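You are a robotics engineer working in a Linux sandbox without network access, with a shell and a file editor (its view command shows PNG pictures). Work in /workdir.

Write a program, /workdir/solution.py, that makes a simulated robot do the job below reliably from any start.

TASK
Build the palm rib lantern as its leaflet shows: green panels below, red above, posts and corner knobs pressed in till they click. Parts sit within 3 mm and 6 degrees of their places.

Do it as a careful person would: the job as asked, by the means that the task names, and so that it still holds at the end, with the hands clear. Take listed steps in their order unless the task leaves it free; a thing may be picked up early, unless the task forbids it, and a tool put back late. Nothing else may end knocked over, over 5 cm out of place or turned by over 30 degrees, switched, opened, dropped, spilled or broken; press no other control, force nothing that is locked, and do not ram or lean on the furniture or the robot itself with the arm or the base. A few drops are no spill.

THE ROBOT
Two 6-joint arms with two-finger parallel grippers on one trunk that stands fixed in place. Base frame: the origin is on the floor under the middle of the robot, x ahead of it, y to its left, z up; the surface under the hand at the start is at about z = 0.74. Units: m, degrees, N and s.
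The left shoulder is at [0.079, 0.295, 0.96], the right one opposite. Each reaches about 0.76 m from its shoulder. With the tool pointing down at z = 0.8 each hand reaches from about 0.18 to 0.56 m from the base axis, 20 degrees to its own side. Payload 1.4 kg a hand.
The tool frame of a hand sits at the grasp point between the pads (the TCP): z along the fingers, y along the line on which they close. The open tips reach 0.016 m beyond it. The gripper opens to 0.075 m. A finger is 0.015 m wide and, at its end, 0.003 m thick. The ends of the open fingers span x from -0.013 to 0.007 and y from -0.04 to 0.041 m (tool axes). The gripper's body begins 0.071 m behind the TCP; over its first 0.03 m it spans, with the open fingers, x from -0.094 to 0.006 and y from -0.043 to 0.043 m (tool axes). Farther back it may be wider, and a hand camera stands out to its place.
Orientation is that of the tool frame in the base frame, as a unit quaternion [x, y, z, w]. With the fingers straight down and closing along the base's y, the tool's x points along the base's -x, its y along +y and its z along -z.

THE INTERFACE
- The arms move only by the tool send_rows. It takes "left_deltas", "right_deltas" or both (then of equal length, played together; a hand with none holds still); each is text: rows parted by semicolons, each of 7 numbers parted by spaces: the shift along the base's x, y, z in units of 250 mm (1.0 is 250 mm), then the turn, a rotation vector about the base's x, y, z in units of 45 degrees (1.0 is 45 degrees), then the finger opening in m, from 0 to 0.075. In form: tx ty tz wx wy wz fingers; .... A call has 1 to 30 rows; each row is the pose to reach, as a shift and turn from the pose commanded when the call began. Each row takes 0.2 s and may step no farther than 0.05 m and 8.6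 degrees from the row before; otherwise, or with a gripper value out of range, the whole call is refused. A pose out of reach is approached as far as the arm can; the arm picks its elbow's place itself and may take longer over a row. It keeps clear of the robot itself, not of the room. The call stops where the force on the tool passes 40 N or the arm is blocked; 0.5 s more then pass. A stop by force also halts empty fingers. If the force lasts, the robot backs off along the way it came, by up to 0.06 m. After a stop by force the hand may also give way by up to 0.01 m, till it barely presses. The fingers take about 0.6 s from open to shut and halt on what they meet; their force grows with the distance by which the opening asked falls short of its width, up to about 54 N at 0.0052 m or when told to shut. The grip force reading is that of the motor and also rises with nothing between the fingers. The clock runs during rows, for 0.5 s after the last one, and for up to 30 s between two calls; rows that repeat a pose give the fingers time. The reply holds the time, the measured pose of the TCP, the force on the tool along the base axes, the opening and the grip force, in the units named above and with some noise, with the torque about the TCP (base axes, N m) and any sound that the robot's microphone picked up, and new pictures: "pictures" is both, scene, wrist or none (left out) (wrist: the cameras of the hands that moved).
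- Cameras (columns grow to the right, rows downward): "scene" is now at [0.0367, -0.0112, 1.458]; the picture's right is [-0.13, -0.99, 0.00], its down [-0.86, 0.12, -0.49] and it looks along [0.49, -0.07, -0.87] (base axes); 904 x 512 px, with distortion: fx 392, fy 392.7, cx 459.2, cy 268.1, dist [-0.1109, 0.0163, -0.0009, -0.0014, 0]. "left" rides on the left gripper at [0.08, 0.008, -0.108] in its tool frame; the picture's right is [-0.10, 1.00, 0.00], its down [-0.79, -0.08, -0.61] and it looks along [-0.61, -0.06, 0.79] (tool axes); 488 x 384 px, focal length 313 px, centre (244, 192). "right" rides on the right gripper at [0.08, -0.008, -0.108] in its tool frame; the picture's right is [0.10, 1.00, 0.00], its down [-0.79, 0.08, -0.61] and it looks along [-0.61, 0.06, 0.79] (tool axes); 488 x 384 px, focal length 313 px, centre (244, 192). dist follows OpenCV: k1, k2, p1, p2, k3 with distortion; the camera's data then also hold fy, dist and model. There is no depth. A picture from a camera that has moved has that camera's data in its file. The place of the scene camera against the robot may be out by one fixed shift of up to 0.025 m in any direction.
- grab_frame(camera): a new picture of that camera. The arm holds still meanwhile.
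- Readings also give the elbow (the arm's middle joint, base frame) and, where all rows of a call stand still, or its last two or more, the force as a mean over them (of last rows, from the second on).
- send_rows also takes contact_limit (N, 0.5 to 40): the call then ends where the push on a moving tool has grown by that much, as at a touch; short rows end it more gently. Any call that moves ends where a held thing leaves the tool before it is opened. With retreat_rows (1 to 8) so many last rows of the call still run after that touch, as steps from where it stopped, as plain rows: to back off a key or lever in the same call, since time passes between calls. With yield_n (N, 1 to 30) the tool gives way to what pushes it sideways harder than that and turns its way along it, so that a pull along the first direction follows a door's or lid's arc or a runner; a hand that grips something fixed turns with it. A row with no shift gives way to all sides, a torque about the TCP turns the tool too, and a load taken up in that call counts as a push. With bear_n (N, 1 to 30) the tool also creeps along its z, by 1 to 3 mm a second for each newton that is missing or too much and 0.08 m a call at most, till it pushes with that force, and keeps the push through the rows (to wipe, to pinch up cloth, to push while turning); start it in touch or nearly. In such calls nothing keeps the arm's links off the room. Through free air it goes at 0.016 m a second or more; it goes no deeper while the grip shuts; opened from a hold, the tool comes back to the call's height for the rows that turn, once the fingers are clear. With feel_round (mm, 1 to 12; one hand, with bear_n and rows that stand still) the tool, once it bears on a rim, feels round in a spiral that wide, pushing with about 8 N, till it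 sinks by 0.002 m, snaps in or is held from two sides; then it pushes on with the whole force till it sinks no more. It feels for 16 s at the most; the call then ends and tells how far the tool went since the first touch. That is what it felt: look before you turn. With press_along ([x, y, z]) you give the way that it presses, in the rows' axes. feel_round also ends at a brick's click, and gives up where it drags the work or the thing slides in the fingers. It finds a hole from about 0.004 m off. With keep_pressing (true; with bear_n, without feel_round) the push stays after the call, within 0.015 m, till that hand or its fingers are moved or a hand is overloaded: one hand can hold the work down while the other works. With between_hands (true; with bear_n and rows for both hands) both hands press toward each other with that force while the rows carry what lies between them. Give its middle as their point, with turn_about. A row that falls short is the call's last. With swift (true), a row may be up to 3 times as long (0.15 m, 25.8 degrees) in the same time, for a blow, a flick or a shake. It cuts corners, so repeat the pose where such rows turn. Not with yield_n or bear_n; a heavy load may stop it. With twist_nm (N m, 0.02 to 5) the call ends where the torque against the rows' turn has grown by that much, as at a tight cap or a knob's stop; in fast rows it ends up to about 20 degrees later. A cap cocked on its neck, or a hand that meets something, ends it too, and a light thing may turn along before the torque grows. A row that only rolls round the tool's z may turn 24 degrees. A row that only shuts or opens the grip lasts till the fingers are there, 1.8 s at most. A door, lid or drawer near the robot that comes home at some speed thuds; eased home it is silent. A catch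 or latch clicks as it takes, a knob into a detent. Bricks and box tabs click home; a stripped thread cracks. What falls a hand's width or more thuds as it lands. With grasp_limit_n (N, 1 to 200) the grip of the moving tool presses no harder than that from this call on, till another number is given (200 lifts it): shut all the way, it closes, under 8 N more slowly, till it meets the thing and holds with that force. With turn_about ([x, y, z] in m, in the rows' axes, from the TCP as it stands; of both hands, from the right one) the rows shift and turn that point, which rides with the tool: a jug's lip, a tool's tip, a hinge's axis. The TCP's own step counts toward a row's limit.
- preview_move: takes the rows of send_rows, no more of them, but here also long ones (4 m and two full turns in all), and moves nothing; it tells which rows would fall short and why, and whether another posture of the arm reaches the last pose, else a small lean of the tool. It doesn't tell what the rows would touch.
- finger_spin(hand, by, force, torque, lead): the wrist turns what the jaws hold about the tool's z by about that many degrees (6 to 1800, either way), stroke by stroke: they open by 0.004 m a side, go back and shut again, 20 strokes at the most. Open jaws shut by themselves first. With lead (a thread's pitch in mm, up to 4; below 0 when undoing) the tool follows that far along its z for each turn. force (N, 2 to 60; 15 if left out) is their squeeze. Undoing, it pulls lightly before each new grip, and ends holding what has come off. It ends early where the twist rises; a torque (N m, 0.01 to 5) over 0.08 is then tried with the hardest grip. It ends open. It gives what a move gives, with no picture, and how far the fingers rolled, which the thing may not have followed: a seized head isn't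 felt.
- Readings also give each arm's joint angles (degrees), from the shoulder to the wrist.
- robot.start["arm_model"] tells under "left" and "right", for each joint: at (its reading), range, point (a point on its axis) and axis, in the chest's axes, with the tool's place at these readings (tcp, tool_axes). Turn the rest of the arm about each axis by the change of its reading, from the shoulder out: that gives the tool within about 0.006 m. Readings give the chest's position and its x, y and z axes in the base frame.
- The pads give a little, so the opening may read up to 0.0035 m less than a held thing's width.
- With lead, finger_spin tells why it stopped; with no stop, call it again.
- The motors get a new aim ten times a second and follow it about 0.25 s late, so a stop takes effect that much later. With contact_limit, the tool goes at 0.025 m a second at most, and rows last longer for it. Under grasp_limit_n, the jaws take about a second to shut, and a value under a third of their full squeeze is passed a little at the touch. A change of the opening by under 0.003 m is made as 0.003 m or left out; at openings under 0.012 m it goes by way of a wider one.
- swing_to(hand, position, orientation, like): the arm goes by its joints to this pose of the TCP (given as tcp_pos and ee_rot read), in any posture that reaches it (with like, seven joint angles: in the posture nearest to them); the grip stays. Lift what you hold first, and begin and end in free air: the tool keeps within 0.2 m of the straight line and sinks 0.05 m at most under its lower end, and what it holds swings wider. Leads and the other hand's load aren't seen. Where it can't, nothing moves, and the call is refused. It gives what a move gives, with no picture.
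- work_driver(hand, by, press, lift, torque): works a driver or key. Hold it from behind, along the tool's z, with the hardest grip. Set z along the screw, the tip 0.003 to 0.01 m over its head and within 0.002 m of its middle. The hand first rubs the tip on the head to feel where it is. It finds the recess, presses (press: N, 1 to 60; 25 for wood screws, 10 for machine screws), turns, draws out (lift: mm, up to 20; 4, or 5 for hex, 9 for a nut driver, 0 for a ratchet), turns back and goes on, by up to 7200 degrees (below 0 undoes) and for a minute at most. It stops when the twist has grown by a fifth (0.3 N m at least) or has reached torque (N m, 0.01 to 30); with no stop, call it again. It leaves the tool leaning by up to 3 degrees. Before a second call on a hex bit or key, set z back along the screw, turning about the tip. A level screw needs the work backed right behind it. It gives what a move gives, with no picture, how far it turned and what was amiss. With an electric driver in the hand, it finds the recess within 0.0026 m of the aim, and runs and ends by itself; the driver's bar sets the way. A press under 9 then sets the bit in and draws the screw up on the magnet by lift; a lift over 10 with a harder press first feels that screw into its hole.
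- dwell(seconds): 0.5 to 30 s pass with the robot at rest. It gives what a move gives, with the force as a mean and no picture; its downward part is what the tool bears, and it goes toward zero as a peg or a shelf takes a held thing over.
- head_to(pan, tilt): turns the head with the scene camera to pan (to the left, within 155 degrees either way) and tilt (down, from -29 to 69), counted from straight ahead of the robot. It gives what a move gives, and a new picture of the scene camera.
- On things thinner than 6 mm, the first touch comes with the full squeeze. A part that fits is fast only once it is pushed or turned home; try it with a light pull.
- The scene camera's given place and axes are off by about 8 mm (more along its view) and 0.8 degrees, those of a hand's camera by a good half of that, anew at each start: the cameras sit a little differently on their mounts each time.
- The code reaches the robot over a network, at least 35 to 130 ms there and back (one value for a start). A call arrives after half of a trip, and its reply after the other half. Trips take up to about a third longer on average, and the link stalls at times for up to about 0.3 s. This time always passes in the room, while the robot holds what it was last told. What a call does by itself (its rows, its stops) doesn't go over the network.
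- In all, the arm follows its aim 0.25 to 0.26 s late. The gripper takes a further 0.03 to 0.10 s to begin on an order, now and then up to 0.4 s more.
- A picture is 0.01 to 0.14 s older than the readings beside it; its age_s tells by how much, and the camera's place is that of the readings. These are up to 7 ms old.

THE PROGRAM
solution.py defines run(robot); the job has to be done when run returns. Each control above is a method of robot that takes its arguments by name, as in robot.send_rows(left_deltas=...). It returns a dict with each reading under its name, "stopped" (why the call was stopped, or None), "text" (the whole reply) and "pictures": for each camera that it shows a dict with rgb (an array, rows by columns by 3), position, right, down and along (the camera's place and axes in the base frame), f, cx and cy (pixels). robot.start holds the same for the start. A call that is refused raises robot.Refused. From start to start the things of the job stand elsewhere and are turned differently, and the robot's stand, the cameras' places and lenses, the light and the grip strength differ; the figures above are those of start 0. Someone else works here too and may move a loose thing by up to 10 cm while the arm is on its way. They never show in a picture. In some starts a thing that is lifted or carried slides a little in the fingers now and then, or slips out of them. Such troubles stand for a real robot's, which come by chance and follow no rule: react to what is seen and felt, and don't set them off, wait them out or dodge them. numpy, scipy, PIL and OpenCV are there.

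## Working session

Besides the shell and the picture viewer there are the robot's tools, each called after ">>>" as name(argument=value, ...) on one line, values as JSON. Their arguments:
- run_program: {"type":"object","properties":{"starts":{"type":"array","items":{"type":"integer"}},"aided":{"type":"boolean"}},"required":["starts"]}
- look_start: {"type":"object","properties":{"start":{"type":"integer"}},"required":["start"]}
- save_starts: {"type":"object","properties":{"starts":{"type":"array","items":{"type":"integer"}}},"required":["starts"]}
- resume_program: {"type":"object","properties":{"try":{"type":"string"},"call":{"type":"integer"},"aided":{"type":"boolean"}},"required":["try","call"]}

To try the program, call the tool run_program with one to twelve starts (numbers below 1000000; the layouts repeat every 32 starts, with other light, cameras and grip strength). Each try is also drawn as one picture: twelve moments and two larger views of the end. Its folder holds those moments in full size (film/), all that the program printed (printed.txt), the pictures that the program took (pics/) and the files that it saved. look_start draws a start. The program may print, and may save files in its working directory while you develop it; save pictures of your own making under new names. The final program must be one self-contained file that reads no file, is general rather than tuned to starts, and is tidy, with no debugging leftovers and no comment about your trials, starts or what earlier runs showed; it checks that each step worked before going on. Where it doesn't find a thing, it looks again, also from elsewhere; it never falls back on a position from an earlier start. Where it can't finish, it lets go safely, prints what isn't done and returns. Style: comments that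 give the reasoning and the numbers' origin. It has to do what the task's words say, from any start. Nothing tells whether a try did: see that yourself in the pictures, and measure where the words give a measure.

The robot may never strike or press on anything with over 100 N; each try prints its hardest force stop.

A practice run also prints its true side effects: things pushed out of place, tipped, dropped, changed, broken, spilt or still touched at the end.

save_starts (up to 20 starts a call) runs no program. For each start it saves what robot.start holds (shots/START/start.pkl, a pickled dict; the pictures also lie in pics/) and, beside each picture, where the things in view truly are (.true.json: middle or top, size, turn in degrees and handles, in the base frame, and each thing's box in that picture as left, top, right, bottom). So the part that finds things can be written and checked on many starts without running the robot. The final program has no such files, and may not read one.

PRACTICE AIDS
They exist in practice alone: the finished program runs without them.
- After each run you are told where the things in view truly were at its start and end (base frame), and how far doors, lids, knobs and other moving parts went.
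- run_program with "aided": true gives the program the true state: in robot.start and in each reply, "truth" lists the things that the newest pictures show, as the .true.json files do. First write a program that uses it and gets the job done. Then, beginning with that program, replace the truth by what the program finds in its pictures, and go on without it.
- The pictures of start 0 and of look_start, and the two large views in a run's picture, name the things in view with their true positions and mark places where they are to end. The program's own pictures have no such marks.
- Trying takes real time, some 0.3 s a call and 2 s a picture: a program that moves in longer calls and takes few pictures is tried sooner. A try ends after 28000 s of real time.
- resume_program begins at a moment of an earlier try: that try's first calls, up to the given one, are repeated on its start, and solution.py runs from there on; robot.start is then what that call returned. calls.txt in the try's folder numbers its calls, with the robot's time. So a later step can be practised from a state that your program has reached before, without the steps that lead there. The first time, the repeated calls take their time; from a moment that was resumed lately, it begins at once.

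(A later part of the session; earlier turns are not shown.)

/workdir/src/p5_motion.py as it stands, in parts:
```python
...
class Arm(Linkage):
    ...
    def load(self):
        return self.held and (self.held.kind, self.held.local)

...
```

```bash
cd /workdir; cat src/p8*.py src/p9*.py
```

```text
# ------------------------------------------------------------------------- taking and putting

def foot_of(kind):
    """A dozen points round a part's lower end."""
    foot = kind.cloud[kind.cloud[:, 2] < 0.02]
    return foot[::len(foot) // 12]


class Worker(Bench):
    """Takes parts and puts them in their seats."""

    def expect(self, cameras, *things):
        """Looks at things and gives up the first that is missing; a holder comes before its contents."""
        things = [thing for thing in things if thing]
        for thing, there in zip(things, self.look(cameras, *things)):
            if there is False:
                self.lose(thing)
                raise Trouble(f"the {thing.kind.name} is not where it was")

    def best_view(self, arm, marks, avoid=None, others=None):
        """True joint angles from which the arm's camera sees most of the marks (points), or None.

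        avoid is another camera's place: the two should look across each other's line of sight.
        """
        target = marks.mean(0)
        views = self.views(arm, target, (0.2, 0.4), (10, 75), 0.4, 1200)
        views = views[arm.apart(views, others) > 0.025]
        cameras = arm.pose_at(views) @ arm.camera.given
        sights = unit(cameras[:, :3, 3] - target)
        # From 35 degrees above, heights still show well and the table lies behind the marks.
        costs = length(cameras[:, :3, 3] - target) / 0.1 + np.maximum(25 - joint_room(views), 0) / 20 + 8 * (sights[:, 2] - 0.57) ** 2
        if avoid is not None:
            costs += 4 * (sights @ unit(avoid - target)) ** 2
        things, blinds = [thing for thing in self.things if thing.parent is not arm], arm.other.blinds()
        own = [SimpleNamespace(kind=kind, pose=shift(y=side * 0.0375)) for side, kind in FINGERS.items()]

        def hindrance(index, limit):
            eye, to_tool = cameras[index][:3, 3], arm.camera.given @ inverse(cameras[index])
            hidden = first_hits(own, arm.camera.given[:3, 3], carry(to_tool, marks))[0] < 1
            if 6 * hidden.mean() < limit:
                hidden |= (first_hits(things, eye, marks)[0] < 0.96) | behind_balls(blinds, eye, marks)
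            if 6 * hidden.mean() > limit or arm.gaps(views[index], 0.075, others=others)[0] < 0.025:
                return np.inf, None
            return 6 * hidden.mean(), views[index]

        return cheapest(np.where(costs.argsort().argsort() < 150, costs, np.inf), hindrance)[2]

    # ---- taking

    def approach(self, plan):
        """Brings the open hand round the part, looking on the way."""
        arm, part = plan.arm, plan.part
        planned, lying = part.pose, part.parent or part
        lying.loosen_about(shift(*lying.pose[:3, 3]), on_table(1 * MM, 0.3))
        arm.travel(arm.joints_at(backed(part.pose @ plan.take, [STANDOFF])[0]), grip=HANDLING[part.kind].opening)
        for distance in (0.03, 0, None):
            self.expect([arm.camera], part)
            if length(part.pose[:3, 3] - planned[:3, 3]) > 0.012:
                raise Trouble(f"the {part.kind.name} has been moved")
            if distance is not None:
                arm.glide(backed(part.pose @ plan.take, [distance])[0])
        arm.settle(part.pose @ plan.take, GRIP_POINT[None], 1.2 * MM, tries=2)

    def seize(self, plan):
        """Shuts the hand on the part, which from then on rides with it."""
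        arm, part = plan.arm, plan.part
        arm.set_grip(0, grasp_limit_n=HANDLING[part.kind].squeeze)
        # The pads centre the part and square it up; its place between them stays as it was.
        pads = shift(*GRIP_POINT)
        off = twist_of(inverse(arm.pose @ pads) @ part.pose @ plan.take @ pads)
        part.put(arm, pads @ nudge(off * [1, 0, 1, 0, 1, 0]) @ inverse(plan.grip @ pads), np.zeros(6))
        part.loosen_about(arm.pose @ pads, spread([1 * MM, 0.4 * MM, 1 * MM], [1, 1.5, 1]))
        arm.held, arm.held_width = part, HANDLING[part.kind].width
        arm.check_hold()

    def lift(self, arm):
        """Draws the held part straight up till it is free."""
        poses = raised(arm.pose, np.arange(0.02, 0.2, 0.01))
        joints = arm.joints_at(poses)
        joints = joints[np.cumprod(joint_room(joints) > 0) > 0]
        if not len(joints):
            raise Trouble(f"the {arm.held.kind.name} is too far out to be lifted")
        gaps = arm.gaps(joints, load=arm.load())
        arm.glide(poses[np.argmax(np.minimum(gaps, 0.02) - 1e-4 * np.arange(len(gaps)))], step=0.006)

    # ---- putting

    def over(self, plan, heights):
        """The tool's poses that hold the part so high over its seat."""
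        return shift(z=heights) @ plan.seat.pose @ inverse(plan.part.local)

    def off_seat(self, part, seat):
        return twist_of(inverse(seat.pose) @ part.pose)

    def measure_held(self, plan, cameras):
        """Looks at the seat and at the part, which may have slid and swung between the pads."""
        arm, part, parent = plan.arm, plan.part, plan.seat.parent
        part.loosen_about(arm.pose @ shift(*GRIP_POINT), spread([1.5 * MM, 0.1 * MM, 1.5 * MM], [0.3, 1.5, 0.3]))
        if parent:
            parent.loosen(on_table(0.3 * MM, 0.2))
        in_hand, in_place = self.look(cameras, part, parent or part)
        if parent and in_place is False:
            self.lose(parent)
            raise Trouble(f"the {parent.kind.name} is not where it was")
        if in_hand is False:
            raise Trouble(f"the {part.kind.name} has shifted in the hand")

    def bring(self, plan):
        """Carries the part to over its seat.  Returns the cameras that can watch it go in."""
        arm, other, top = plan.arm, plan.arm.other, plan.seat.entry + HOVER
        arm.travel(arm.joints_at(self.over(plan, top)))
        if plan.seat.parent is None:
            return [arm.camera]
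        marks = carry(plan.part.pose, foot_of(plan.part.kind))
        way = arm.joints_at(np.vstack([self.over(plan, np.linspace(0, top, 3)), backed(self.over(plan, plan.drop), [0.04])]))
        view = self.best_view(other, np.vstack([marks, marks - HOVER * Z]), arm.camera.pose[:3, 3], np.nan_to_num(way))
        if view is None:
            return [arm.camera]
        other.travel(view, grip=0.075)
        return [arm.camera, other.camera]

    def lower(self, plan, height, push=0.0, circle=0.0):
        """Lets the part down to a height over its seat; returns the height that it has got to.

        With circle, it goes round a spiral of that radius on the way, to find a mouth that it missed.
        """
        start = self.off_seat(plan.part, plan.seat)[2]
        count = 24 if circle else 4 + int(min(abs(start - height) / MM, 20))
        poses = self.over(plan, np.r_[np.linspace(start, height, count), [height] * 4])
        along = np.linspace(0, 1, len(poses))
        swerve = circle * np.sin(np.pi * along) * np.exp(6j * np.pi * along)
        plan.arm.shiver(shift(swerve.real, swerve.imag) @ poses, 0.45, push)
        return self.off_seat(plan.part, plan.seat)[2]

    def slide_in(self, plan):
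        """Lowers the part by stages, short ones at the mouth; False if it hangs on something.

        The arm gives 0.4 N per millimetre that it is kept from going, so a stage presses but lightly.
        """
        entry = plan.seat.entry
        stages = [entry - depth * MM for depth in (5, 15, 25, 35, 65, 100) if entry - depth * MM > plan.drop + 2 * MM]
        for height in stages + [plan.drop]:
            allowed = height + (3 * MM if height > entry - 6 * MM else 5 * MM)
            if self.lower(plan, height) > allowed and self.lower(plan, height, push=2, circle=2 * MM) > allowed:
                return False
        return plan.drop > 0 or self.lower(plan, 0, push=2.5) < 2.5 * MM

    def insert(self, plan, cameras):
        arm, entry = plan.arm, plan.seat.entry
        for _ in range(4):
            for height, within in ((entry + 5 * MM, 2 * MM), (entry + 3 * MM, 0.6 * MM)):
                self.measure_held(plan, cameras)
                arm.settle(self.over(plan, height), carry(plan.part.local, foot_of(plan.part.kind)), within)
            if self.slide_in(plan):
                return
            print(f"The {plan.part.kind.name} hangs {self.off_seat(plan.part, plan.seat)[2] / MM:.0f} mm over its seat.")
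            arm.glide(self.over(plan, entry + 0.01), step=0.006)
        raise Trouble(f"the {plan.part.kind.name} does not go into its seat")

    def press(self, plan, since):
        """Presses ever harder till a snap is heard after the given call.

        The push leans a little towards the lantern's middle, so that the base cannot tip over its edge.
        """
        way = unit(-Z + 0.08 * unit((plan.seat.parent.pose[:3, 3] - plan.seat.pose[:3, 3]) * [1, 1, 0]))
        for force in (16, 22, 28, 34, 40, None):
            if any("snap" in sound or "click" in sound for sound in self.sounds[since:]):
                return True
            if force and not plan.arm.astray:
                plan.arm.glide(self.over(plan, 0))
                plan.arm.pulse(force * way)
        return False

    def release(self, plan):
        """Opens the hand and draws it back; the part is taken to stand in its seat."""
        arm, part, seat = plan.arm, plan.part, plan.seat
        arm.glide(self.over(plan, max(self.off_seat(part, seat)[2], 0)))  # unstrained, so that the hand does not spring
        local = seat.local if seat.parent else seat.local @ nudge(self.off_seat(part, seat) * [1, 1, 0, 0, 0, 1])
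        part.put(seat.parent, local, spread(1 * MM, 1) if seat.parent else on_table(3 * MM, 3))
        arm.held = None
        arm.set_grip(arm.held_width + 8 * MM)
        arm.glide(backed(arm.pose, [0.04])[0], step=0.008)

    def put(self, plan):
        """Puts the held part in its seat, and looks whether it sits there."""
        part, seat = plan.part, plan.seat
        cameras = self.bring(plan)
        since = len(self.sounds)
        self.insert(plan, cameras)
        clicked = part.kind not in (POST, KNOB) or seat.parent not in self.of_kind(BASE) or self.press(plan, since)
        self.release(plan)
        part.loosen(spread([0, 0, 1.5 * MM * bool(seat.parent)], 0))
        self.expect(cameras, seat.parent, part)
        off = self.off_seat(part, seat)
        if seat.parent and (length(off[:3]) > 2.8 * MM or np.degrees(length(off[3:5])) > 4):
            raise Trouble(f"the {part.kind.name} sits {length(off[:3]) / MM:.0f} mm off its seat")
        if not clicked:
            raise Trouble(f"the {part.kind.name} has not clicked")

    def drag(self, plan):
        """Slides the base to its place: held by one side, it is too heavy to be lifted."""
        arm, base = plan.arm, plan.part
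        arm.glide(self.over(plan, 1 * MM), step=0.008)
        self.release(plan)
        self.expect([arm.camera], base)

    def carry_out(self, plan):
        plan.arm.other.park()
        if plan.arm.held is None:
            self.approach(plan)
            self.seize(plan)
            if plan.part.kind is BASE:
                return self.drag(plan)
            self.lift(plan.arm)
        self.put(plan)


# ------------------------------------------------------------------------------------- the job

def leaflet_steps(base):
    """The leaflet's steps after the base: each kind of part with its seats."""
    corners = shift(*(CORNERS * POST_AT * MM).T)
    walls = turn("z", [0, 90, 180, 270]) @ shift(y=POST_AT * MM)
    middle = [np.eye(4)]
    foot = BASE_TOP - TENON
    shoulder, peg = foot + POST_SHOULDER, foot + POST_LENGTH
    deck = shoulder + FRAME_TOP
    # Kind, places, height of its underside when home, and height at which it first meets something.
    steps = [(CUP, middle, RECESS_FLOOR, BASE_TOP), (CANDLE, middle, RECESS_FLOOR + CUP_FLOOR, RECESS_FLOOR + 22),
             (POST, corners, foot, BASE_TOP), (PANELS[GREEN], walls, BASE_TOP, peg),
             (PANELS[RED], walls, BASE_TOP + PANEL_HEIGHT, peg), (FRAME, middle, shoulder, peg),
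             (KNOB, corners, deck, peg), (ROOF, middle, deck - ROOF_PLUG, deck)]
    return [(kind, [Seat(base, shift(z=home * MM) @ place, (first - home) * MM) for place in places])
            for kind, places, home, first in steps]


class Job(Worker):
    """Makes room, slides the base to where both hands reach all over it, and follows the leaflet."""

    def __init__(self, robot):
        super().__init__(robot)
        self.base, self.fitted = None, {}  # fitted: the part in each seat that is done
        self.fetched = []

    def loose(self):
        return [part for part in self.parts if part.parent is None and part not in self.lost]

    def overlook(self):
        """Clears the scene camera's view, and finds again what is not where it was."""
        self.park()
        self.overview = self.take_picture(self.head)
        for part in self.loose():
            # Nothing is learnt from this coarse view, whose errors would be the same each time.
            share = self.observe(part, self.overview, self.head, enough=2)
            evidence = self.evidence(part, self.overview, self.head)
            if evidence is not None and evidence < (0.7 if share is not None and share < 0.5 else 0):
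                self.lose(part)
        self.search_picture(self.overview, self.head, self.lost)
        if not self.lost and not any(arm.held for arm in self.arms):
            self.fence(self.overview)

    def hunt(self, part):
        """Searches with the hands' cameras, first where the scene camera cannot see."""
        places = np.array(box(np.arange(0.2, 0.8, 0.08), np.arange(-0.6, 0.5, 0.08), [TABLE]))
        patches = places[:, None] + np.array(box(*[np.linspace(-0.04, 0.04, 5)] * 2, [0.01]))
        hidden = ~self.bare(patches) & (self.wall.kind.gaps(self.wall.pose, patches.reshape(-1, 3)) > 0).reshape(len(places), -1)
        nearness = length(places - part.pose[:3, 3]) if part.pose[2, 3] else length(places - self.base.pose[:3, 3]) / 3
        for index in np.argsort(nearness / 0.1 - 2 * np.minimum(hidden.mean(1), 0.5))[:16]:
            arm = self.arms[int(places[index, 1] < 0)]
            arm = arm.other if arm.held else arm
            if not arm.other.held:
                arm.other.park()
            view = self.best_view(arm, patches[index, ::2])
            if view is not None:
                arm.travel(view, grip=0.075)
                self.look([arm.camera])
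                self.search_picture(*self.shots[0], self.lost, places[index, :2, None] + [-0.16, 0.16])
            if part not in self.lost:
                return
        raise Trouble(f"the {part.kind.name} is nowhere to be seen")

    # ---- making room

    def crowding(self, spot, part, pose):
        """Whether a part at this pose is in the way of the base's slide to the spot, or of the hands there."""
        cloud = carry(pose, part.kind.cloud) * [1, 1, 0] + (TABLE + 0.01) * Z
        way = between(self.base.pose, spot, np.linspace(0, 1, 12))
        slide = min(BASE.gaps(step, cloud).min() for step in way[1:])
        return slide < 0.012 or (part.kind in HANDLING and BASE.gaps(spot, cloud.mean(0)[None])[0] < 0.05)

    def work_spot(self):
        """Where the lantern is best built.  The hands reach least far at its top; both reach all of it
        when it stands about 0.34 m out, midway between the shoulders and square to them."""
        quarter = turn("z", 90 * np.round(yaw_of(self.base.pose) / 90))
        places = np.array(box(np.arange(0.31, 0.42, 0.01), np.arange(-0.09, 0.091, 0.015), [TABLE]))
        others = [part for part in self.loose() if part is not self.base]
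        racks = self.of_kind(POST_RACK, PANEL_RACK)

        def trouble(index, _):
            spot = shift(*places[index]) @ quarter
            if not self.bare(carry(spot, np.array(box(*[np.linspace(-0.08, 0.08, 7)] * 2, [0]))), self.things).all():
                return np.inf, None
            blockers = [part for part in others if self.crowding(spot, part, part.pose)]
            room = min(rack.kind.gaps(rack.pose, carry(spot, BASE.cloud)).min() for rack in racks)
            if set(blockers) & set(racks):
                return np.inf, None
            return len(blockers) + (max(0.05 - room, 0) / 0.02) ** 2, spot

        spot = cheapest(length((places[:, :2] - [0.34, 0]) / [0.035, 0.04]) ** 2, trouble)[2]
        if spot is None:
            raise Trouble("there is no room to build the lantern")
        return spot

    def open_places(self, part, spot):
        """Seats on bare table near the part, with room round them and clear of the lantern's spot."""
        places = np.array(box(np.arange(0.26, 0.54, 0.02), np.arange(-0.56, 0.56, 0.02), [TABLE]))
        reach = length(part.kind.cloud[:, :2]).max()
        around = np.vstack([ring(radius, 0, sides=16) for radius in (reach / 2, reach + 0.012)])
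        places = places[self.bare(places[:, None] + around, [part]).all(1)]
        room = np.min([other.kind.gaps(other.pose, (places[:, None] + around + 0.01 * Z).reshape(-1, 3)).reshape(len(places), -1).min(1)
                       for other in self.things if other is not part and len(other.kind.blocks)], 0)
        places = places[(room > max(0.013, 0.043 - reach)) & (length(places - spot[:3, 3]) > reach + 0.14)]
        seats = []
        for place in places[np.argsort(length(places - part.pose[:3, 3]) + np.abs(places[:, 0] - 0.38))]:
            pose = shift(*place) @ turn("z", yaw_of(part.pose))
            if (len(seats) < 8 and all(length(place - seat.pose[:3, 3]) > 0.05 for seat in seats)
                    and not self.crowding(spot, part, pose)):
                seats.append(Seat(None, pose))
        return seats

    def plan_aside(self, part, spot):
        seats = self.open_places(part, spot)
        return choose(self.arms, part, seats) if seats else None

    def shut_in(self, part, spot):
        """Whether a lantern at the spot would keep the hands from the part."""
        if length(part.pose[:3, 3] - spot[:3, 3]) > 0.25:
            return False
        things = self.things
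        self.things = things + [SimpleNamespace(kind=LANTERN, pose=spot)]
        plan = choose(self.arms, part, [Seat(None, part.pose)])
        self.things = things
        return plan is None

    def next_for_base(self, spot):
        """The next move towards having the base at the spot, or None when it is there."""
        off = twist_of(inverse(spot) @ self.base.pose)
        if length(off[:2]) < 0.015 and abs(np.degrees(off[5])) < 8:
            return None
        blockers = [part for part in self.loose() if part is not self.base and part.kind in HANDLING
                    and self.crowding(spot, part, part.pose)]
        for plan in (self.plan_aside(part, spot) for part in blockers):
            if plan:
                return plan
        if blockers:
            raise Trouble(f"the {blockers[0].kind.name} cannot be put out of the base's way")
        for part in self.loose():
            plan = part is not self.base and part.kind in HANDLING and self.shut_in(part, spot) and self.plan_aside(part, spot)
            if plan:
                return plan
        plan = choose(self.arms, self.base, [Seat(None, spot)], turning=False)
        if not plan:
            raise Trouble("the base cannot be reached")
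        return plan

    # ---- building

    def next_for(self, kind, seats):
        """The next move towards filling one of the seats, the far ones first."""
        parts = [arm.held for arm in self.arms if arm.held]
        parts = parts or [part for part in self.of_kind(kind) if part not in self.fitted.values() and part not in self.lost]
        for seat in sorted(seats, key=lambda seat: -seat.pose[0, 3]):
            best = None
            for part in sorted(parts, key=lambda part: length(part.pose[:3, 3] - seat.pose[:3, 3])):
                best = choose(self.arms, part, [seat], best.cost - 0.3 if best else np.inf) or best
            if best and (best.cost < 5 or best.part.parent or best.part in self.fetched):
                return best
        # Where no one grip suits both ends, the part is put down nearer by and taken afresh.
        for part in parts:
            plan = kind not in (POST, *PANELS.values()) and self.plan_aside(part, self.base.pose)
            if plan:
                self.fetched.append(part)
                return plan
        if best:
            return best
        raise Trouble(f"no {kind.name} can be reached")

    def get_clear(self):
        """After a trouble: gets the hands out into free air, with whatever they hold."""
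        for arm in self.arms:
            if arm.gaps(arm.joints, load=arm.load())[0] > (0.05 if self.lost else 0.015):
                continue
            if arm.held:
                self.lift(arm)
            else:
                arm.set_grip(min(arm.opening + 0.008, 0.075))
                way_out = backed(arm.pose, [0.04, 0.03, 0.02, 0.01, 0])
                arm.glide(way_out[np.argmax(joint_room(arm.joints_at(way_out)) > 0)], step=0.008)

    def persist(self, kind, next_move):
        """Carries out moves till none is left, looking over the table before each one."""
        failures, troubled = 0, False
        while True:
            try:
                if troubled:
                    troubled = False
                    self.get_clear()
                self.overlook()
                spare = [part for part in self.of_kind(kind) if part not in self.fitted.values()]
                for part in self.lost[:]:
                    needed = part.kind in (BASE, POST_RACK, PANEL_RACK) or (part in spare and set(spare) <= set(self.lost))
                    if needed and part in self.lost:
                        self.hunt(part)
                plan = next_move()
                if plan is None:
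                    return
                self.carry_out(plan)
                if plan.goal.parent is self.base:
                    self.fitted[plan.goal], failures = plan.part, 0
            except (Trouble, self.robot.Refused) as trouble:
                failures, troubled = failures + 1, True
                print(f"Trouble: {trouble}.")
                if failures > 5:
                    raise Trouble(f"no headway with the {kind.name}") from trouble

    def prepare(self):
        self.survey()
        self.base, = self.of_kind(BASE)
        for arm in self.arms[::-1]:
            self.calibrate(arm)
        self.steps = leaflet_steps(self.base)
        self.spot = self.work_spot()

    def build(self):
        if not self.fitted:
            self.persist(BASE, lambda: self.next_for_base(self.spot))
        for kind, seats in self.steps:
            def next_move():
                free = [seat for seat in seats if seat not in self.fitted]
                return self.next_for(kind, free) if free else None

            if any(seat not in self.fitted for seat in seats):
                self.persist(kind, next_move)
        self.park()


def run(robot):
    job = Job(robot)
    job.prepare()
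    job.build()
```

```bash
cd /workdir; cat dev/ed.py dev/mk.sh dev/harness.py dev/x4.py dev/replay.py dev/dry.py dev/dryall.sh dev/ov.py; ls dev; ls runs | tail -20
```

```text
def sub(f,a,b):
    f=f if '/' in f else __import__('glob').glob('/workdir/src/%s_*.py'%f)[0]
    s=open(f).read(); assert s.count(a)==1,(f,a,s.count(a)); open(f,'w').write(s.replace(a,b))
def cut(f,a,z,b):
    """replaces from the start of a up to (not including) z"""
    f=f if '/' in f else __import__('glob').glob('/workdir/src/%s_*.py'%f)[0]
    s=open(f).read(); assert s.count(a)==1,(f,a,s.count(a)); i=s.index(a); j=s.index(z,i+1) if z else len(s); open(f,'w').write(s[:i]+b+s[j:])
#!/bin/bash
# mk.sh [dev tail files]: without arguments builds the final program
cd /workdir; cat src/p*.py > solution.py
if [ $# -gt 0 ]; then cat dev/dbg.py dev/harness.py "$@" >> solution.py; fi
python3 -m py_compile solution.py


# ---- dev harness: call log, checkpoints, overlays
import pickle, os, time, sys
_G = globals()
def _names():
    d = {k: v for k, v in _G.items() if isinstance(v, (type, Kind))}
    d.update({f'PANELS{k}': v for k, v in PANELS.items()}); d.update({f'FINGERS{k}': v for k, v in FINGERS.items()})
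    return d
class _P(pickle.Pickler):
    def persistent_id(s, o):
        if isinstance(o, (type, Kind)): return s.ids.get(id(o))
        if isinstance(o, Spy): return 'robot'
        if isinstance(o, Picture): return 'none'
class _U(pickle.Unpickler):
    def persistent_load(s, k): return s.robot if k == 'robot' else None if k == 'none' else _names()[k]
class Spy:
    def __init__(s, robot, n=0): s.r = robot; s.start = robot.start; s.Refused = robot.Refused; s.n = n; s.truth = {}; s.t0 = time.time(); s.t = 0; s.wait = 0
    def __getattr__(s, name):
        def f(**kw):
            w0 = time.time(); o = getattr(s.r, name)(**kw); s.wait += time.time() - w0; s.n += 1; s.t = o.get('t', s.t); s.last = o
            with open('log.pkl', 'ab') as fh: pickle.dump((s.n, name, kw, {k: ({c: {a: b for a, b in d.items() if a != 'rgb'} for c, d in v.items()} if k == 'pictures' and v else v) for k, v in o.items()}), fh)
            if 'truth' in o and o.get('pictures'): s.truth = o['truth']
            extra = {k: v for k, v in o.items() if not k.startswith(('left_', 'right_', 'chest', 'head', 'left j', 'right j')) and k not in ('t', 'text', 'pictures', 'truth', 'stops so far') and not k.startswith('stopped in') and v}
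            if extra: print('   #%d %s %s' % (s.n, name, extra))
            return o
        return f
def save(bench, tag):
    with open(f'ck_{bench.robot.n:04d}_{tag}.pkl', 'wb') as f:
        p = _P(f); p.ids = {id(v): k for k, v in _names().items()}; p.dump(bench)
def load(path, robot):
    with open(path, 'rb') as f:
        u = _U(f); u.robot = Spy(robot, int(os.path.basename(path).split('_')[1])); return u.load()
_look = Bench.look
_obs = World.observe; _sh = {}
def _spy_obs(self, thing, *a, **k):
    r = _obs(self, thing, *a, **k); _sh.setdefault(thing, []).append(r if r is None else round(float(r), 2)); return r
World.observe = _spy_obs
VERBOSE = True
def _spy_look(self, cameras, *wanted):
    camera = cameras[0]
    before = {t: inverse(camera.pose) @ t.pose for t in self.things}
    self.asked = (cameras, wanted); save(self, 'look'); _sh.clear(); n0 = self.robot.n
    r = _look(self, cameras, *wanted); n = self.robot.n
    if OVERLAYS:
        for k, (pic, c) in enumerate(self.shots): cv2.imwrite(f'ov_{n0 + 1 + k:04d}.jpg', overlay(self, pic, c, s=2 if c.arm else 1), [1, 85])
    if VERBOSE: print('  look #%d' % (n0 + 1), *[c.arm.side if c.arm else 'scene' for c in cameras], *['| %s %s %s' % (t.kind.name, _sh.get(t), np.array2string(mmdeg(twist_of(inverse(before[t]) @ inverse(camera.pose) @ t.pose)), precision=1) if s else s) for t, s in dict(zip(wanted, r)).items() if t in before and t.kind.name != 'finger'])
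    return r
OVERLAYS = False
Bench.look = _spy_look
_fit = Bench.fit_shots
def _spy_fit(self, thing, **k):
    r = _fit(self, thing, **k)
    if k.get('enough') == 0.85 and 'doubt' not in k: print('  cal #%d %s %s %s' % (self.robot.n, self.shots[0][1].arm.side, thing.kind.name, r))
    return r
Bench.fit_shots = _spy_fit
def where(t): return '%s %s yaw %.1f tilt %.1f' % (t.kind.name, (t.pose[:3, 3] * 1e3).round(1), yaw_of(t.pose), tilt_of(t.pose))
def forces(arm): o = arm.bench.robot.last; return 'F %s op %.1f gf %s' % (o.get(arm.side + '_mean force', o[arm.side + '_wrist_force']), arm.opening * 1e3, o[arm.side + '_finger_force'])

# ---- whole job with checkpoints before each move
CK = None
VERBOSE = True
sys.stdout = open('dev.txt', 'w', buffering=1)
def tell(p): return '%s %s cost %.1f pitch %d drop %d' % (p.part.kind.name, p.arm.side, p.cost, round(np.degrees(np.arccos(-p.grip[2, 2]))), round(p.drop * 1e3)) + ' from %d,%d' % tuple(p.part.pose[:2, 3] * 1e3) + ' to %d,%d' % tuple(p.goal.pose[:2, 3] * 1e3)
_over = Job.overlook
def _spy_over(self):
    save(self, 'step'); _over(self)
    if self.lost: print('  lost:', [t.kind.name for t in self.lost])
Job.overlook = _spy_over
_carry = Worker.carry_out
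def _spy_carry(self, plan):
    print('== #%d t=%.0f real=%.0f wait=%.0f cpu=%.0f' % (self.robot.n, self.robot.t, time.time() - self.robot.t0, self.robot.wait, time.process_time()), tell(plan)); sys.stdout.flush()
    _carry(self, plan)
    print('   done, off seat', mmdeg(self.off_seat(plan.part, plan.seat)))
Worker.carry_out = _spy_carry
_lower = Worker.lower
def _spy_lower(self, plan, height, push=0.0, circle=0.0):
    r = _lower(self, plan, height, push, circle)
    if VERBOSE: print('     lower #%d to %.1f push %.1f circle %.0f ->' % (self.robot.n, height * 1e3, push, circle * 1e3), mmdeg(self.off_seat(plan.part, plan.seat)), forces(plan.arm))
    return r
Worker.lower = _spy_lower
def run(robot):
    if CK: job = load(glob.glob(CK)[0], robot); job.robot = job.robot if isinstance(job.robot, Spy) else None
    else:
        job = Job(Spy(robot)); job.prepare(); print(*[where(t) for t in job.loose()], 'lost', len(job.lost), sep='; ')
    try: job.build(); print("ALL DONE")
    except Trouble as e: print("GAVE UP", e)
    finally: save(job, 'end')
import glob
# offline: exec this; readlog(run), relook(run, n) -> bench, camera, wanted, picture as at look #n
exec(open('/workdir/dev/load.py').read())
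exec(open('/workdir/dev/harness.py').read().split('_look = Bench.look')[0]); exec('def where' + open('/workdir/dev/harness.py').read().split('def where')[1])
def rundir(run): return glob.glob('/workdir/runs/%03d_*' % run)[0] if isinstance(run, int) else '/workdir/runs/' + run
def readlog(run):
    out = {}
    with open(rundir(run) + '/log.pkl', 'rb') as f:
        while True:
            try: e = pickle.load(f); out[e[0]] = e[1:]
            except EOFError: return out
class Fake:
    start = None; Refused = Exception
def reply_at(run, n, log=None):
    log = log or readlog(run); o = log[n][2]
    k = sum(1 for m in log if m < n and log[m][2].get('pictures'))
    fs = sorted([f for f in glob.glob(rundir(run) + '/pics/*.png') if not os.path.basename(f).startswith('000_')], key=lambda f: int(os.path.basename(f).split('_')[0]))
    fs = fs[-sum(1 for m in log if log[m][2].get('pictures')):]
    for c, d in (o.get('pictures') or {}).items():
        assert c in fs[k]; d['rgb'] = cv2.imread(fs[k])[..., ::-1].copy()
    return o
def relook(run, n):
    """bench, cameras, wanted as before the look whose first picture is call n"""
    b = load(rundir(run) + '/ck_%04d_look.pkl' % (n - 1), Fake); log = readlog(run); k = [n]
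    def call(name, **kw):
        o = reply_at(run, k[0], log); k[0] += 1
        for a in b.arms:
            if a.side + '_tcp_pos' in o: a.take_readings(o)
        return o
    b.call = call
    return (b,) + b.asked
# offline dry run of the plans on saved layouts: dry.py n...
exec(open('/workdir/dev/replay.py').read())
def offline(n):
    path='/tmp/lay%d.pkl'%n; o=pickle.load(open(glob.glob('/workdir/runs/00[89]_start%d/log.pkl'%n)[0],'rb'))[-1][4]
    class R: start=pickle.load(open('/workdir/shots/%d/start.pkl'%n,'rb')); Refused=Exception
    b=Job(Spy(R)); b.call=lambda name,**k:{'pictures':{'scene':o['pictures']['scene']}}
    for a in b.arms: a.read=a.reading_for(a.PARKED); a.correct(np.zeros(30)); a.read_pose=a.command=tool_pose(a.sign,a.read)
    b.survey(); b.base,=b.of_kind(BASE)
    tr=[t for t in o['truth'] if t['name']=='lantern base'][0]; d=shift(*(np.array(tr['centre'][:2])-b.base.pose[:2,3]))
    for t in b.parts:
        if t.parent is None and t not in b.lost: t.local=d@t.local
    b.head.error=inverse(b.head.given)@d@b.head.pose; b.fence(b.overview)
    b.steps=leaflet_steps(b.base); return b
def tell(p): return '%s%s:%.1f/%d%s'%(p.part.kind.name[:3],p.arm.side[0].upper(),p.cost,round(np.degrees(np.arccos(-p.grip[2,2]))),'/d%d'%round(p.drop*1e3) if p.drop else '')+('' if p.goal.parent else '>%d,%d'%tuple(p.goal.pose[:2,3]*1e3))
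def fake(b,p):
    p.part.put(p.seat.parent,p.seat.local,np.zeros(6))
    if p.goal.parent: b.fitted[p.goal]=p.part
if __name__=='__main__':
  for n in map(int,sys.argv[1:]):
    b=offline(n); out=[]; t0=time.time()
    try:
        spot=b.work_spot()
        for k in range(8):
            p=b.next_for_base(spot)
            if not p: break
            out.append(tell(p)); fake(b,p)
        for kind,seats in b.steps:
            for k in range(8):
                free=[s for s in seats if s not in b.fitted]
                if not free or not [t for t in b.of_kind(kind) if t not in b.lost and t not in b.fitted.values()]: break
                try: p=b.next_for(kind,free)
                except Trouble as e: out.append('!!%s %s'%(e,[(t.pose[:2,3]*1e3).round().tolist() for t in b.of_kind(kind) if t not in b.lost and t not in b.fitted.values()])); break
                out.append(tell(p)); fake(b,p)
    except Trouble as e: out.append('!!%s'%e)
    topview(b,'/tmp/top%d.png'%n); print(n,'%.0fs'%(time.time()-t0),*out,flush=True)
#!/bin/bash
cd /workdir; export OMP_NUM_THREADS=1 OPENBLAS_NUM_THREADS=1
python3 dev/dry.py 0 1 2 3 4 5 6 7 > /tmp/d1.txt 2>&1 &
python3 dev/dry.py 8 9 10 11 14 16 28 29 > /tmp/d2.txt 2>&1; wait; cat /tmp/d1.txt /tmp/d2.txt
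# ov.py run n... : overlays after redoing the looks that begin at these calls
exec(open('/workdir/dev/replay.py').read())
_obs=World.observe; _sh={}
def _o(self,t,*a,**k):
    r=_obs(self,t,*a,**k); _sh.setdefault(t,[]).append(r if r is None else round(float(r),2)); return r
World.observe=_o
ims=[]; run=sys.argv[1]
for n in sys.argv[2:]:
    if '_' in n: run=n; continue
    b,cams,w=relook(run,int(n)); _sh.clear()
    try: r=b.look(cams,*w)
    except Exception as e: r=repr(e)
    print(n,r,[(t.kind.name,_sh.get(t)) for t in w])
    ims+=[overlay(b,p,c) for p,c in b.shots]
sheet(ims,2,'/tmp/m.png')
cal.py
cal2.py
cal3.py
cal4.py
dbg.py
dry.py
dryall.sh
e2.py
e3.py
e4.py
e5.py
e6.py
ed.py
harness.py
keepout.pkl
kin.py
lib0.py
lib1.py
load.py
mk.sh
mont.py
ov.py
plot.py
replay.py
vis0.py
x0.py
x1.py
x2.py
x3.py
x4.py
x5.py
028_start2
029_start12
029_start13
029_start14
029_start15
029_start17
029_start2
030_start18
030_start19
030_start20
030_start21
030_start22
030_start23
030_start24
030_start25
030_start26
030_start27
030_start30
030_start31
031_start0
```

```bash
cd /workdir; cat dev/x5.py; cat dev/load.py; python3 -c "
import pickle
d=pickle.load(open('dev/keepout.pkl','rb')); print(type(d),len(d)); print(d[0])"; grep -n "joint_room" src/*.py | wc -l; sed -n 1,80p dev/dbg.py
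```

```text
# ---- probes the robot's own keep-out zone round its deck
def run(robot):
    job = Job(Spy(robot)); arm = job.arms[0]; rng = np.random.default_rng(1); out = []
    job.arms[1].park()
    while len(out) < 500:
        y = rng.uniform(0.0, 0.55); head = np.degrees(np.arctan2(y - 0.3, 0.2))
        end = shift(rng.uniform(0.15, 0.22), y, rng.uniform(0.755, 0.80) if rng.random() < 0.7 else rng.uniform(0.8, 1.0)) @ pointing(head + rng.uniform(-110, 110), rng.uniform(-45, 35)) @ turn('x', rng.uniform(-20, 20))
        begin = shift(rng.uniform(0.09, 0.16), 0, rng.uniform(0.0, 0.1)) @ end
        poses = between(begin, end, np.linspace(0, 1, 26))
        ok = np.cumprod(joint_room(joints_for(1, poses)) > 2) > 0
        if ok.sum() < 15: continue
        poses = poses[ok]
        q0, q1 = joints_for(1, arm.command), joints_for(1, begin)
        part = np.vstack([tool_pose(1, q0 + np.outer([0.25, 0.5, 0.75], q1 - q0)), poses])
        turns = Rotation.from_matrix(part[:, :3, :3] @ arm.command[:3, :3].T).as_rotvec(degrees=True)
        rows = np.c_[(part[:, :3, 3] - arm.command[:3, 3]) / 0.25, turns / 45, np.full(len(part), 0.0668)]
        try: r = robot.preview_move(left_deltas='; '.join(' '.join('%.6f' % v for v in row) for row in rows))
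        except robot.Refused as e: print(e); continue
        out.append((part, r['text']))
        if len(out) < 4: print(r)
    pickle.dump(out, open('probe.pkl', 'wb'))
import glob,pickle,time,sys
for _f in sorted(glob.glob('/workdir/src/p*.py'))+['/workdir/dev/dbg.py']:
    exec(compile(open(_f).read(),_f,'exec'))
<class 'tuple'> 2
[[[-0.57426344  0.80825106  0.13019877  0.19367966]
  [ 0.60518258  0.52621211 -0.5973733   0.11190038]
  [-0.55133978 -0.26425562 -0.79132384  0.86581821]
  [ 0.          0.          0.          1.        ]]

 [[-0.84475836  0.41656109  0.33594668  0.2377721 ]
  [ 0.36202036  0.90715252 -0.21451237  0.02177608]
  [-0.39411238 -0.05959159 -0.91712828  0.79721314]
  [ 0.          0.          0.          1.        ]]

 [[-0.42175391 -0.87147051  0.25032536  0.21276547]
  [-0.89103836  0.44946436  0.06350147  0.28022273]
  [-0.16785199 -0.19626751 -0.966077    0.85053575]
  [ 0.          0.          0.          1.        ]]

 ...

 [[-0.49896277 -0.84562024  0.18963798  0.2429317 ]
  [-0.7783844   0.53349812  0.33090404  0.44557497]
  [-0.38099066  0.01749755 -0.9244133   0.79012787]
  [ 0.          0.          0.          1.        ]]

 [[-0.0233138   0.93693785 -0.34871754  0.20810877]
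  [ 0.94863112  0.1308214   0.28807074  0.2630506 ]
  [ 0.3155241  -0.32408829 -0.89185835  0.8020143 ]
  [ 0.          0.          0.          1.        ]]

 [[ 0.64231246  0.74997307  0.15803511  0.24371813]
  [ 0.76555571 -0.61786439 -0.17935455  0.00243355]
  [-0.03686681  0.23618634 -0.97100816  0.83456543]
  [ 0.          0.          0.          1.        ]]]
11


# ---- dev only
np.set_printoptions(precision=2, suppress=True, linewidth=200)
def overlay(world, picture, camera, things=None, s=2, flip=None, match=True):
    im = cv2.resize(picture.rgb.astype(np.uint8)[..., ::-1], None, fx=s, fy=s, interpolation=cv2.INTER_CUBIC)
    for th in things or world.things:
        o = Outline(th, world.things, picture, camera.pose)
        if not len(o.points): continue
        seen = inverse(camera.pose) @ th.pose
        off, found = o.match(picture, seen, 2)
        uv = picture.project(carry(seen, o.points))
        for p, b, f, d in zip(uv, o.bold, found, off):
            good = f and abs(d) < 1.2
            col = ((0, 255, 0) if good else (0, 0, 255)) if b else ((255, 255, 0) if good else (255, 0, 255))
            cv2.circle(im, tuple((((p + .5) * s - .5) * 16).astype(int)), 10 if s < 3 else 22, col, -1, cv2.LINE_AA, 4)
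    if flip is None: flip = camera.arm is not None
    return im[::-1, ::-1].copy() if flip else im
def sheet(ims, cols, name):
    h = max(a.shape[0] for a in ims); w = max(a.shape[1] for a in ims)
    ims = [cv2.copyMakeBorder(a, 0, h - a.shape[0], 0, w - a.shape[1], 0) for a in ims]
    while len(ims) % cols: ims.append(ims[0] * 0)
    cv2.imwrite(name, np.vstack([np.hstack(ims[i:i + cols]) for i in range(0, len(ims), cols)]))
def mmdeg(t): return np.r_[t[:3] * 1e3, np.degrees(t[3:])]
def picdata(path):
    import json
    d = json.load(open(path[:-4] + '.json')); d['rgb'] = cv2.imread(path)[..., ::-1].copy(); return d
def topview(b, name=None, arms=(), s=700):
    im = np.full((int(.9 * s), int(1.4 * s), 3), 255, np.uint8)
    uv = lambda P: np.c_[(.65 - P[:, 1]) * s, (.9 - P[:, 0]) * s].astype(np.int32)
    for k in range(10): cv2.line(im, (0, int(k * .1 * s)), (2000, int(k * .1 * s)), (225, 225, 225))
    for k in range(15): cv2.line(im, (int((k * .1 + .05) * s), 0), (int((k * .1 + .05) * s), 2000), (225, 225, 225))
    for t in b.things:
        for r in t.kind.blocks:
            cv2.polylines(im, [cv2.convexHull(uv(carry(t.pose, r[:3] + np.array(box(*[(-h, h) for h in r[3:6]])))))], True, (0, 0, 200) if t.kind.name == 'wall' else (0, 120, 0) if t.kind.name[0] == 'g' else (0, 0, 0))
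    cv2.line(im, (0, int((.9 - .152) * s)), (2000, int((.9 - .152) * s)), (200, 0, 0))
    for arm, j in arms:
        for p in uv(carry(arm.pose_at(j), hand_balls(arm.sign, .04)[:, :3])): cv2.circle(im, tuple(p), 1, (200, 0, 200))
    if name: cv2.imwrite(name, im)
    return im
```

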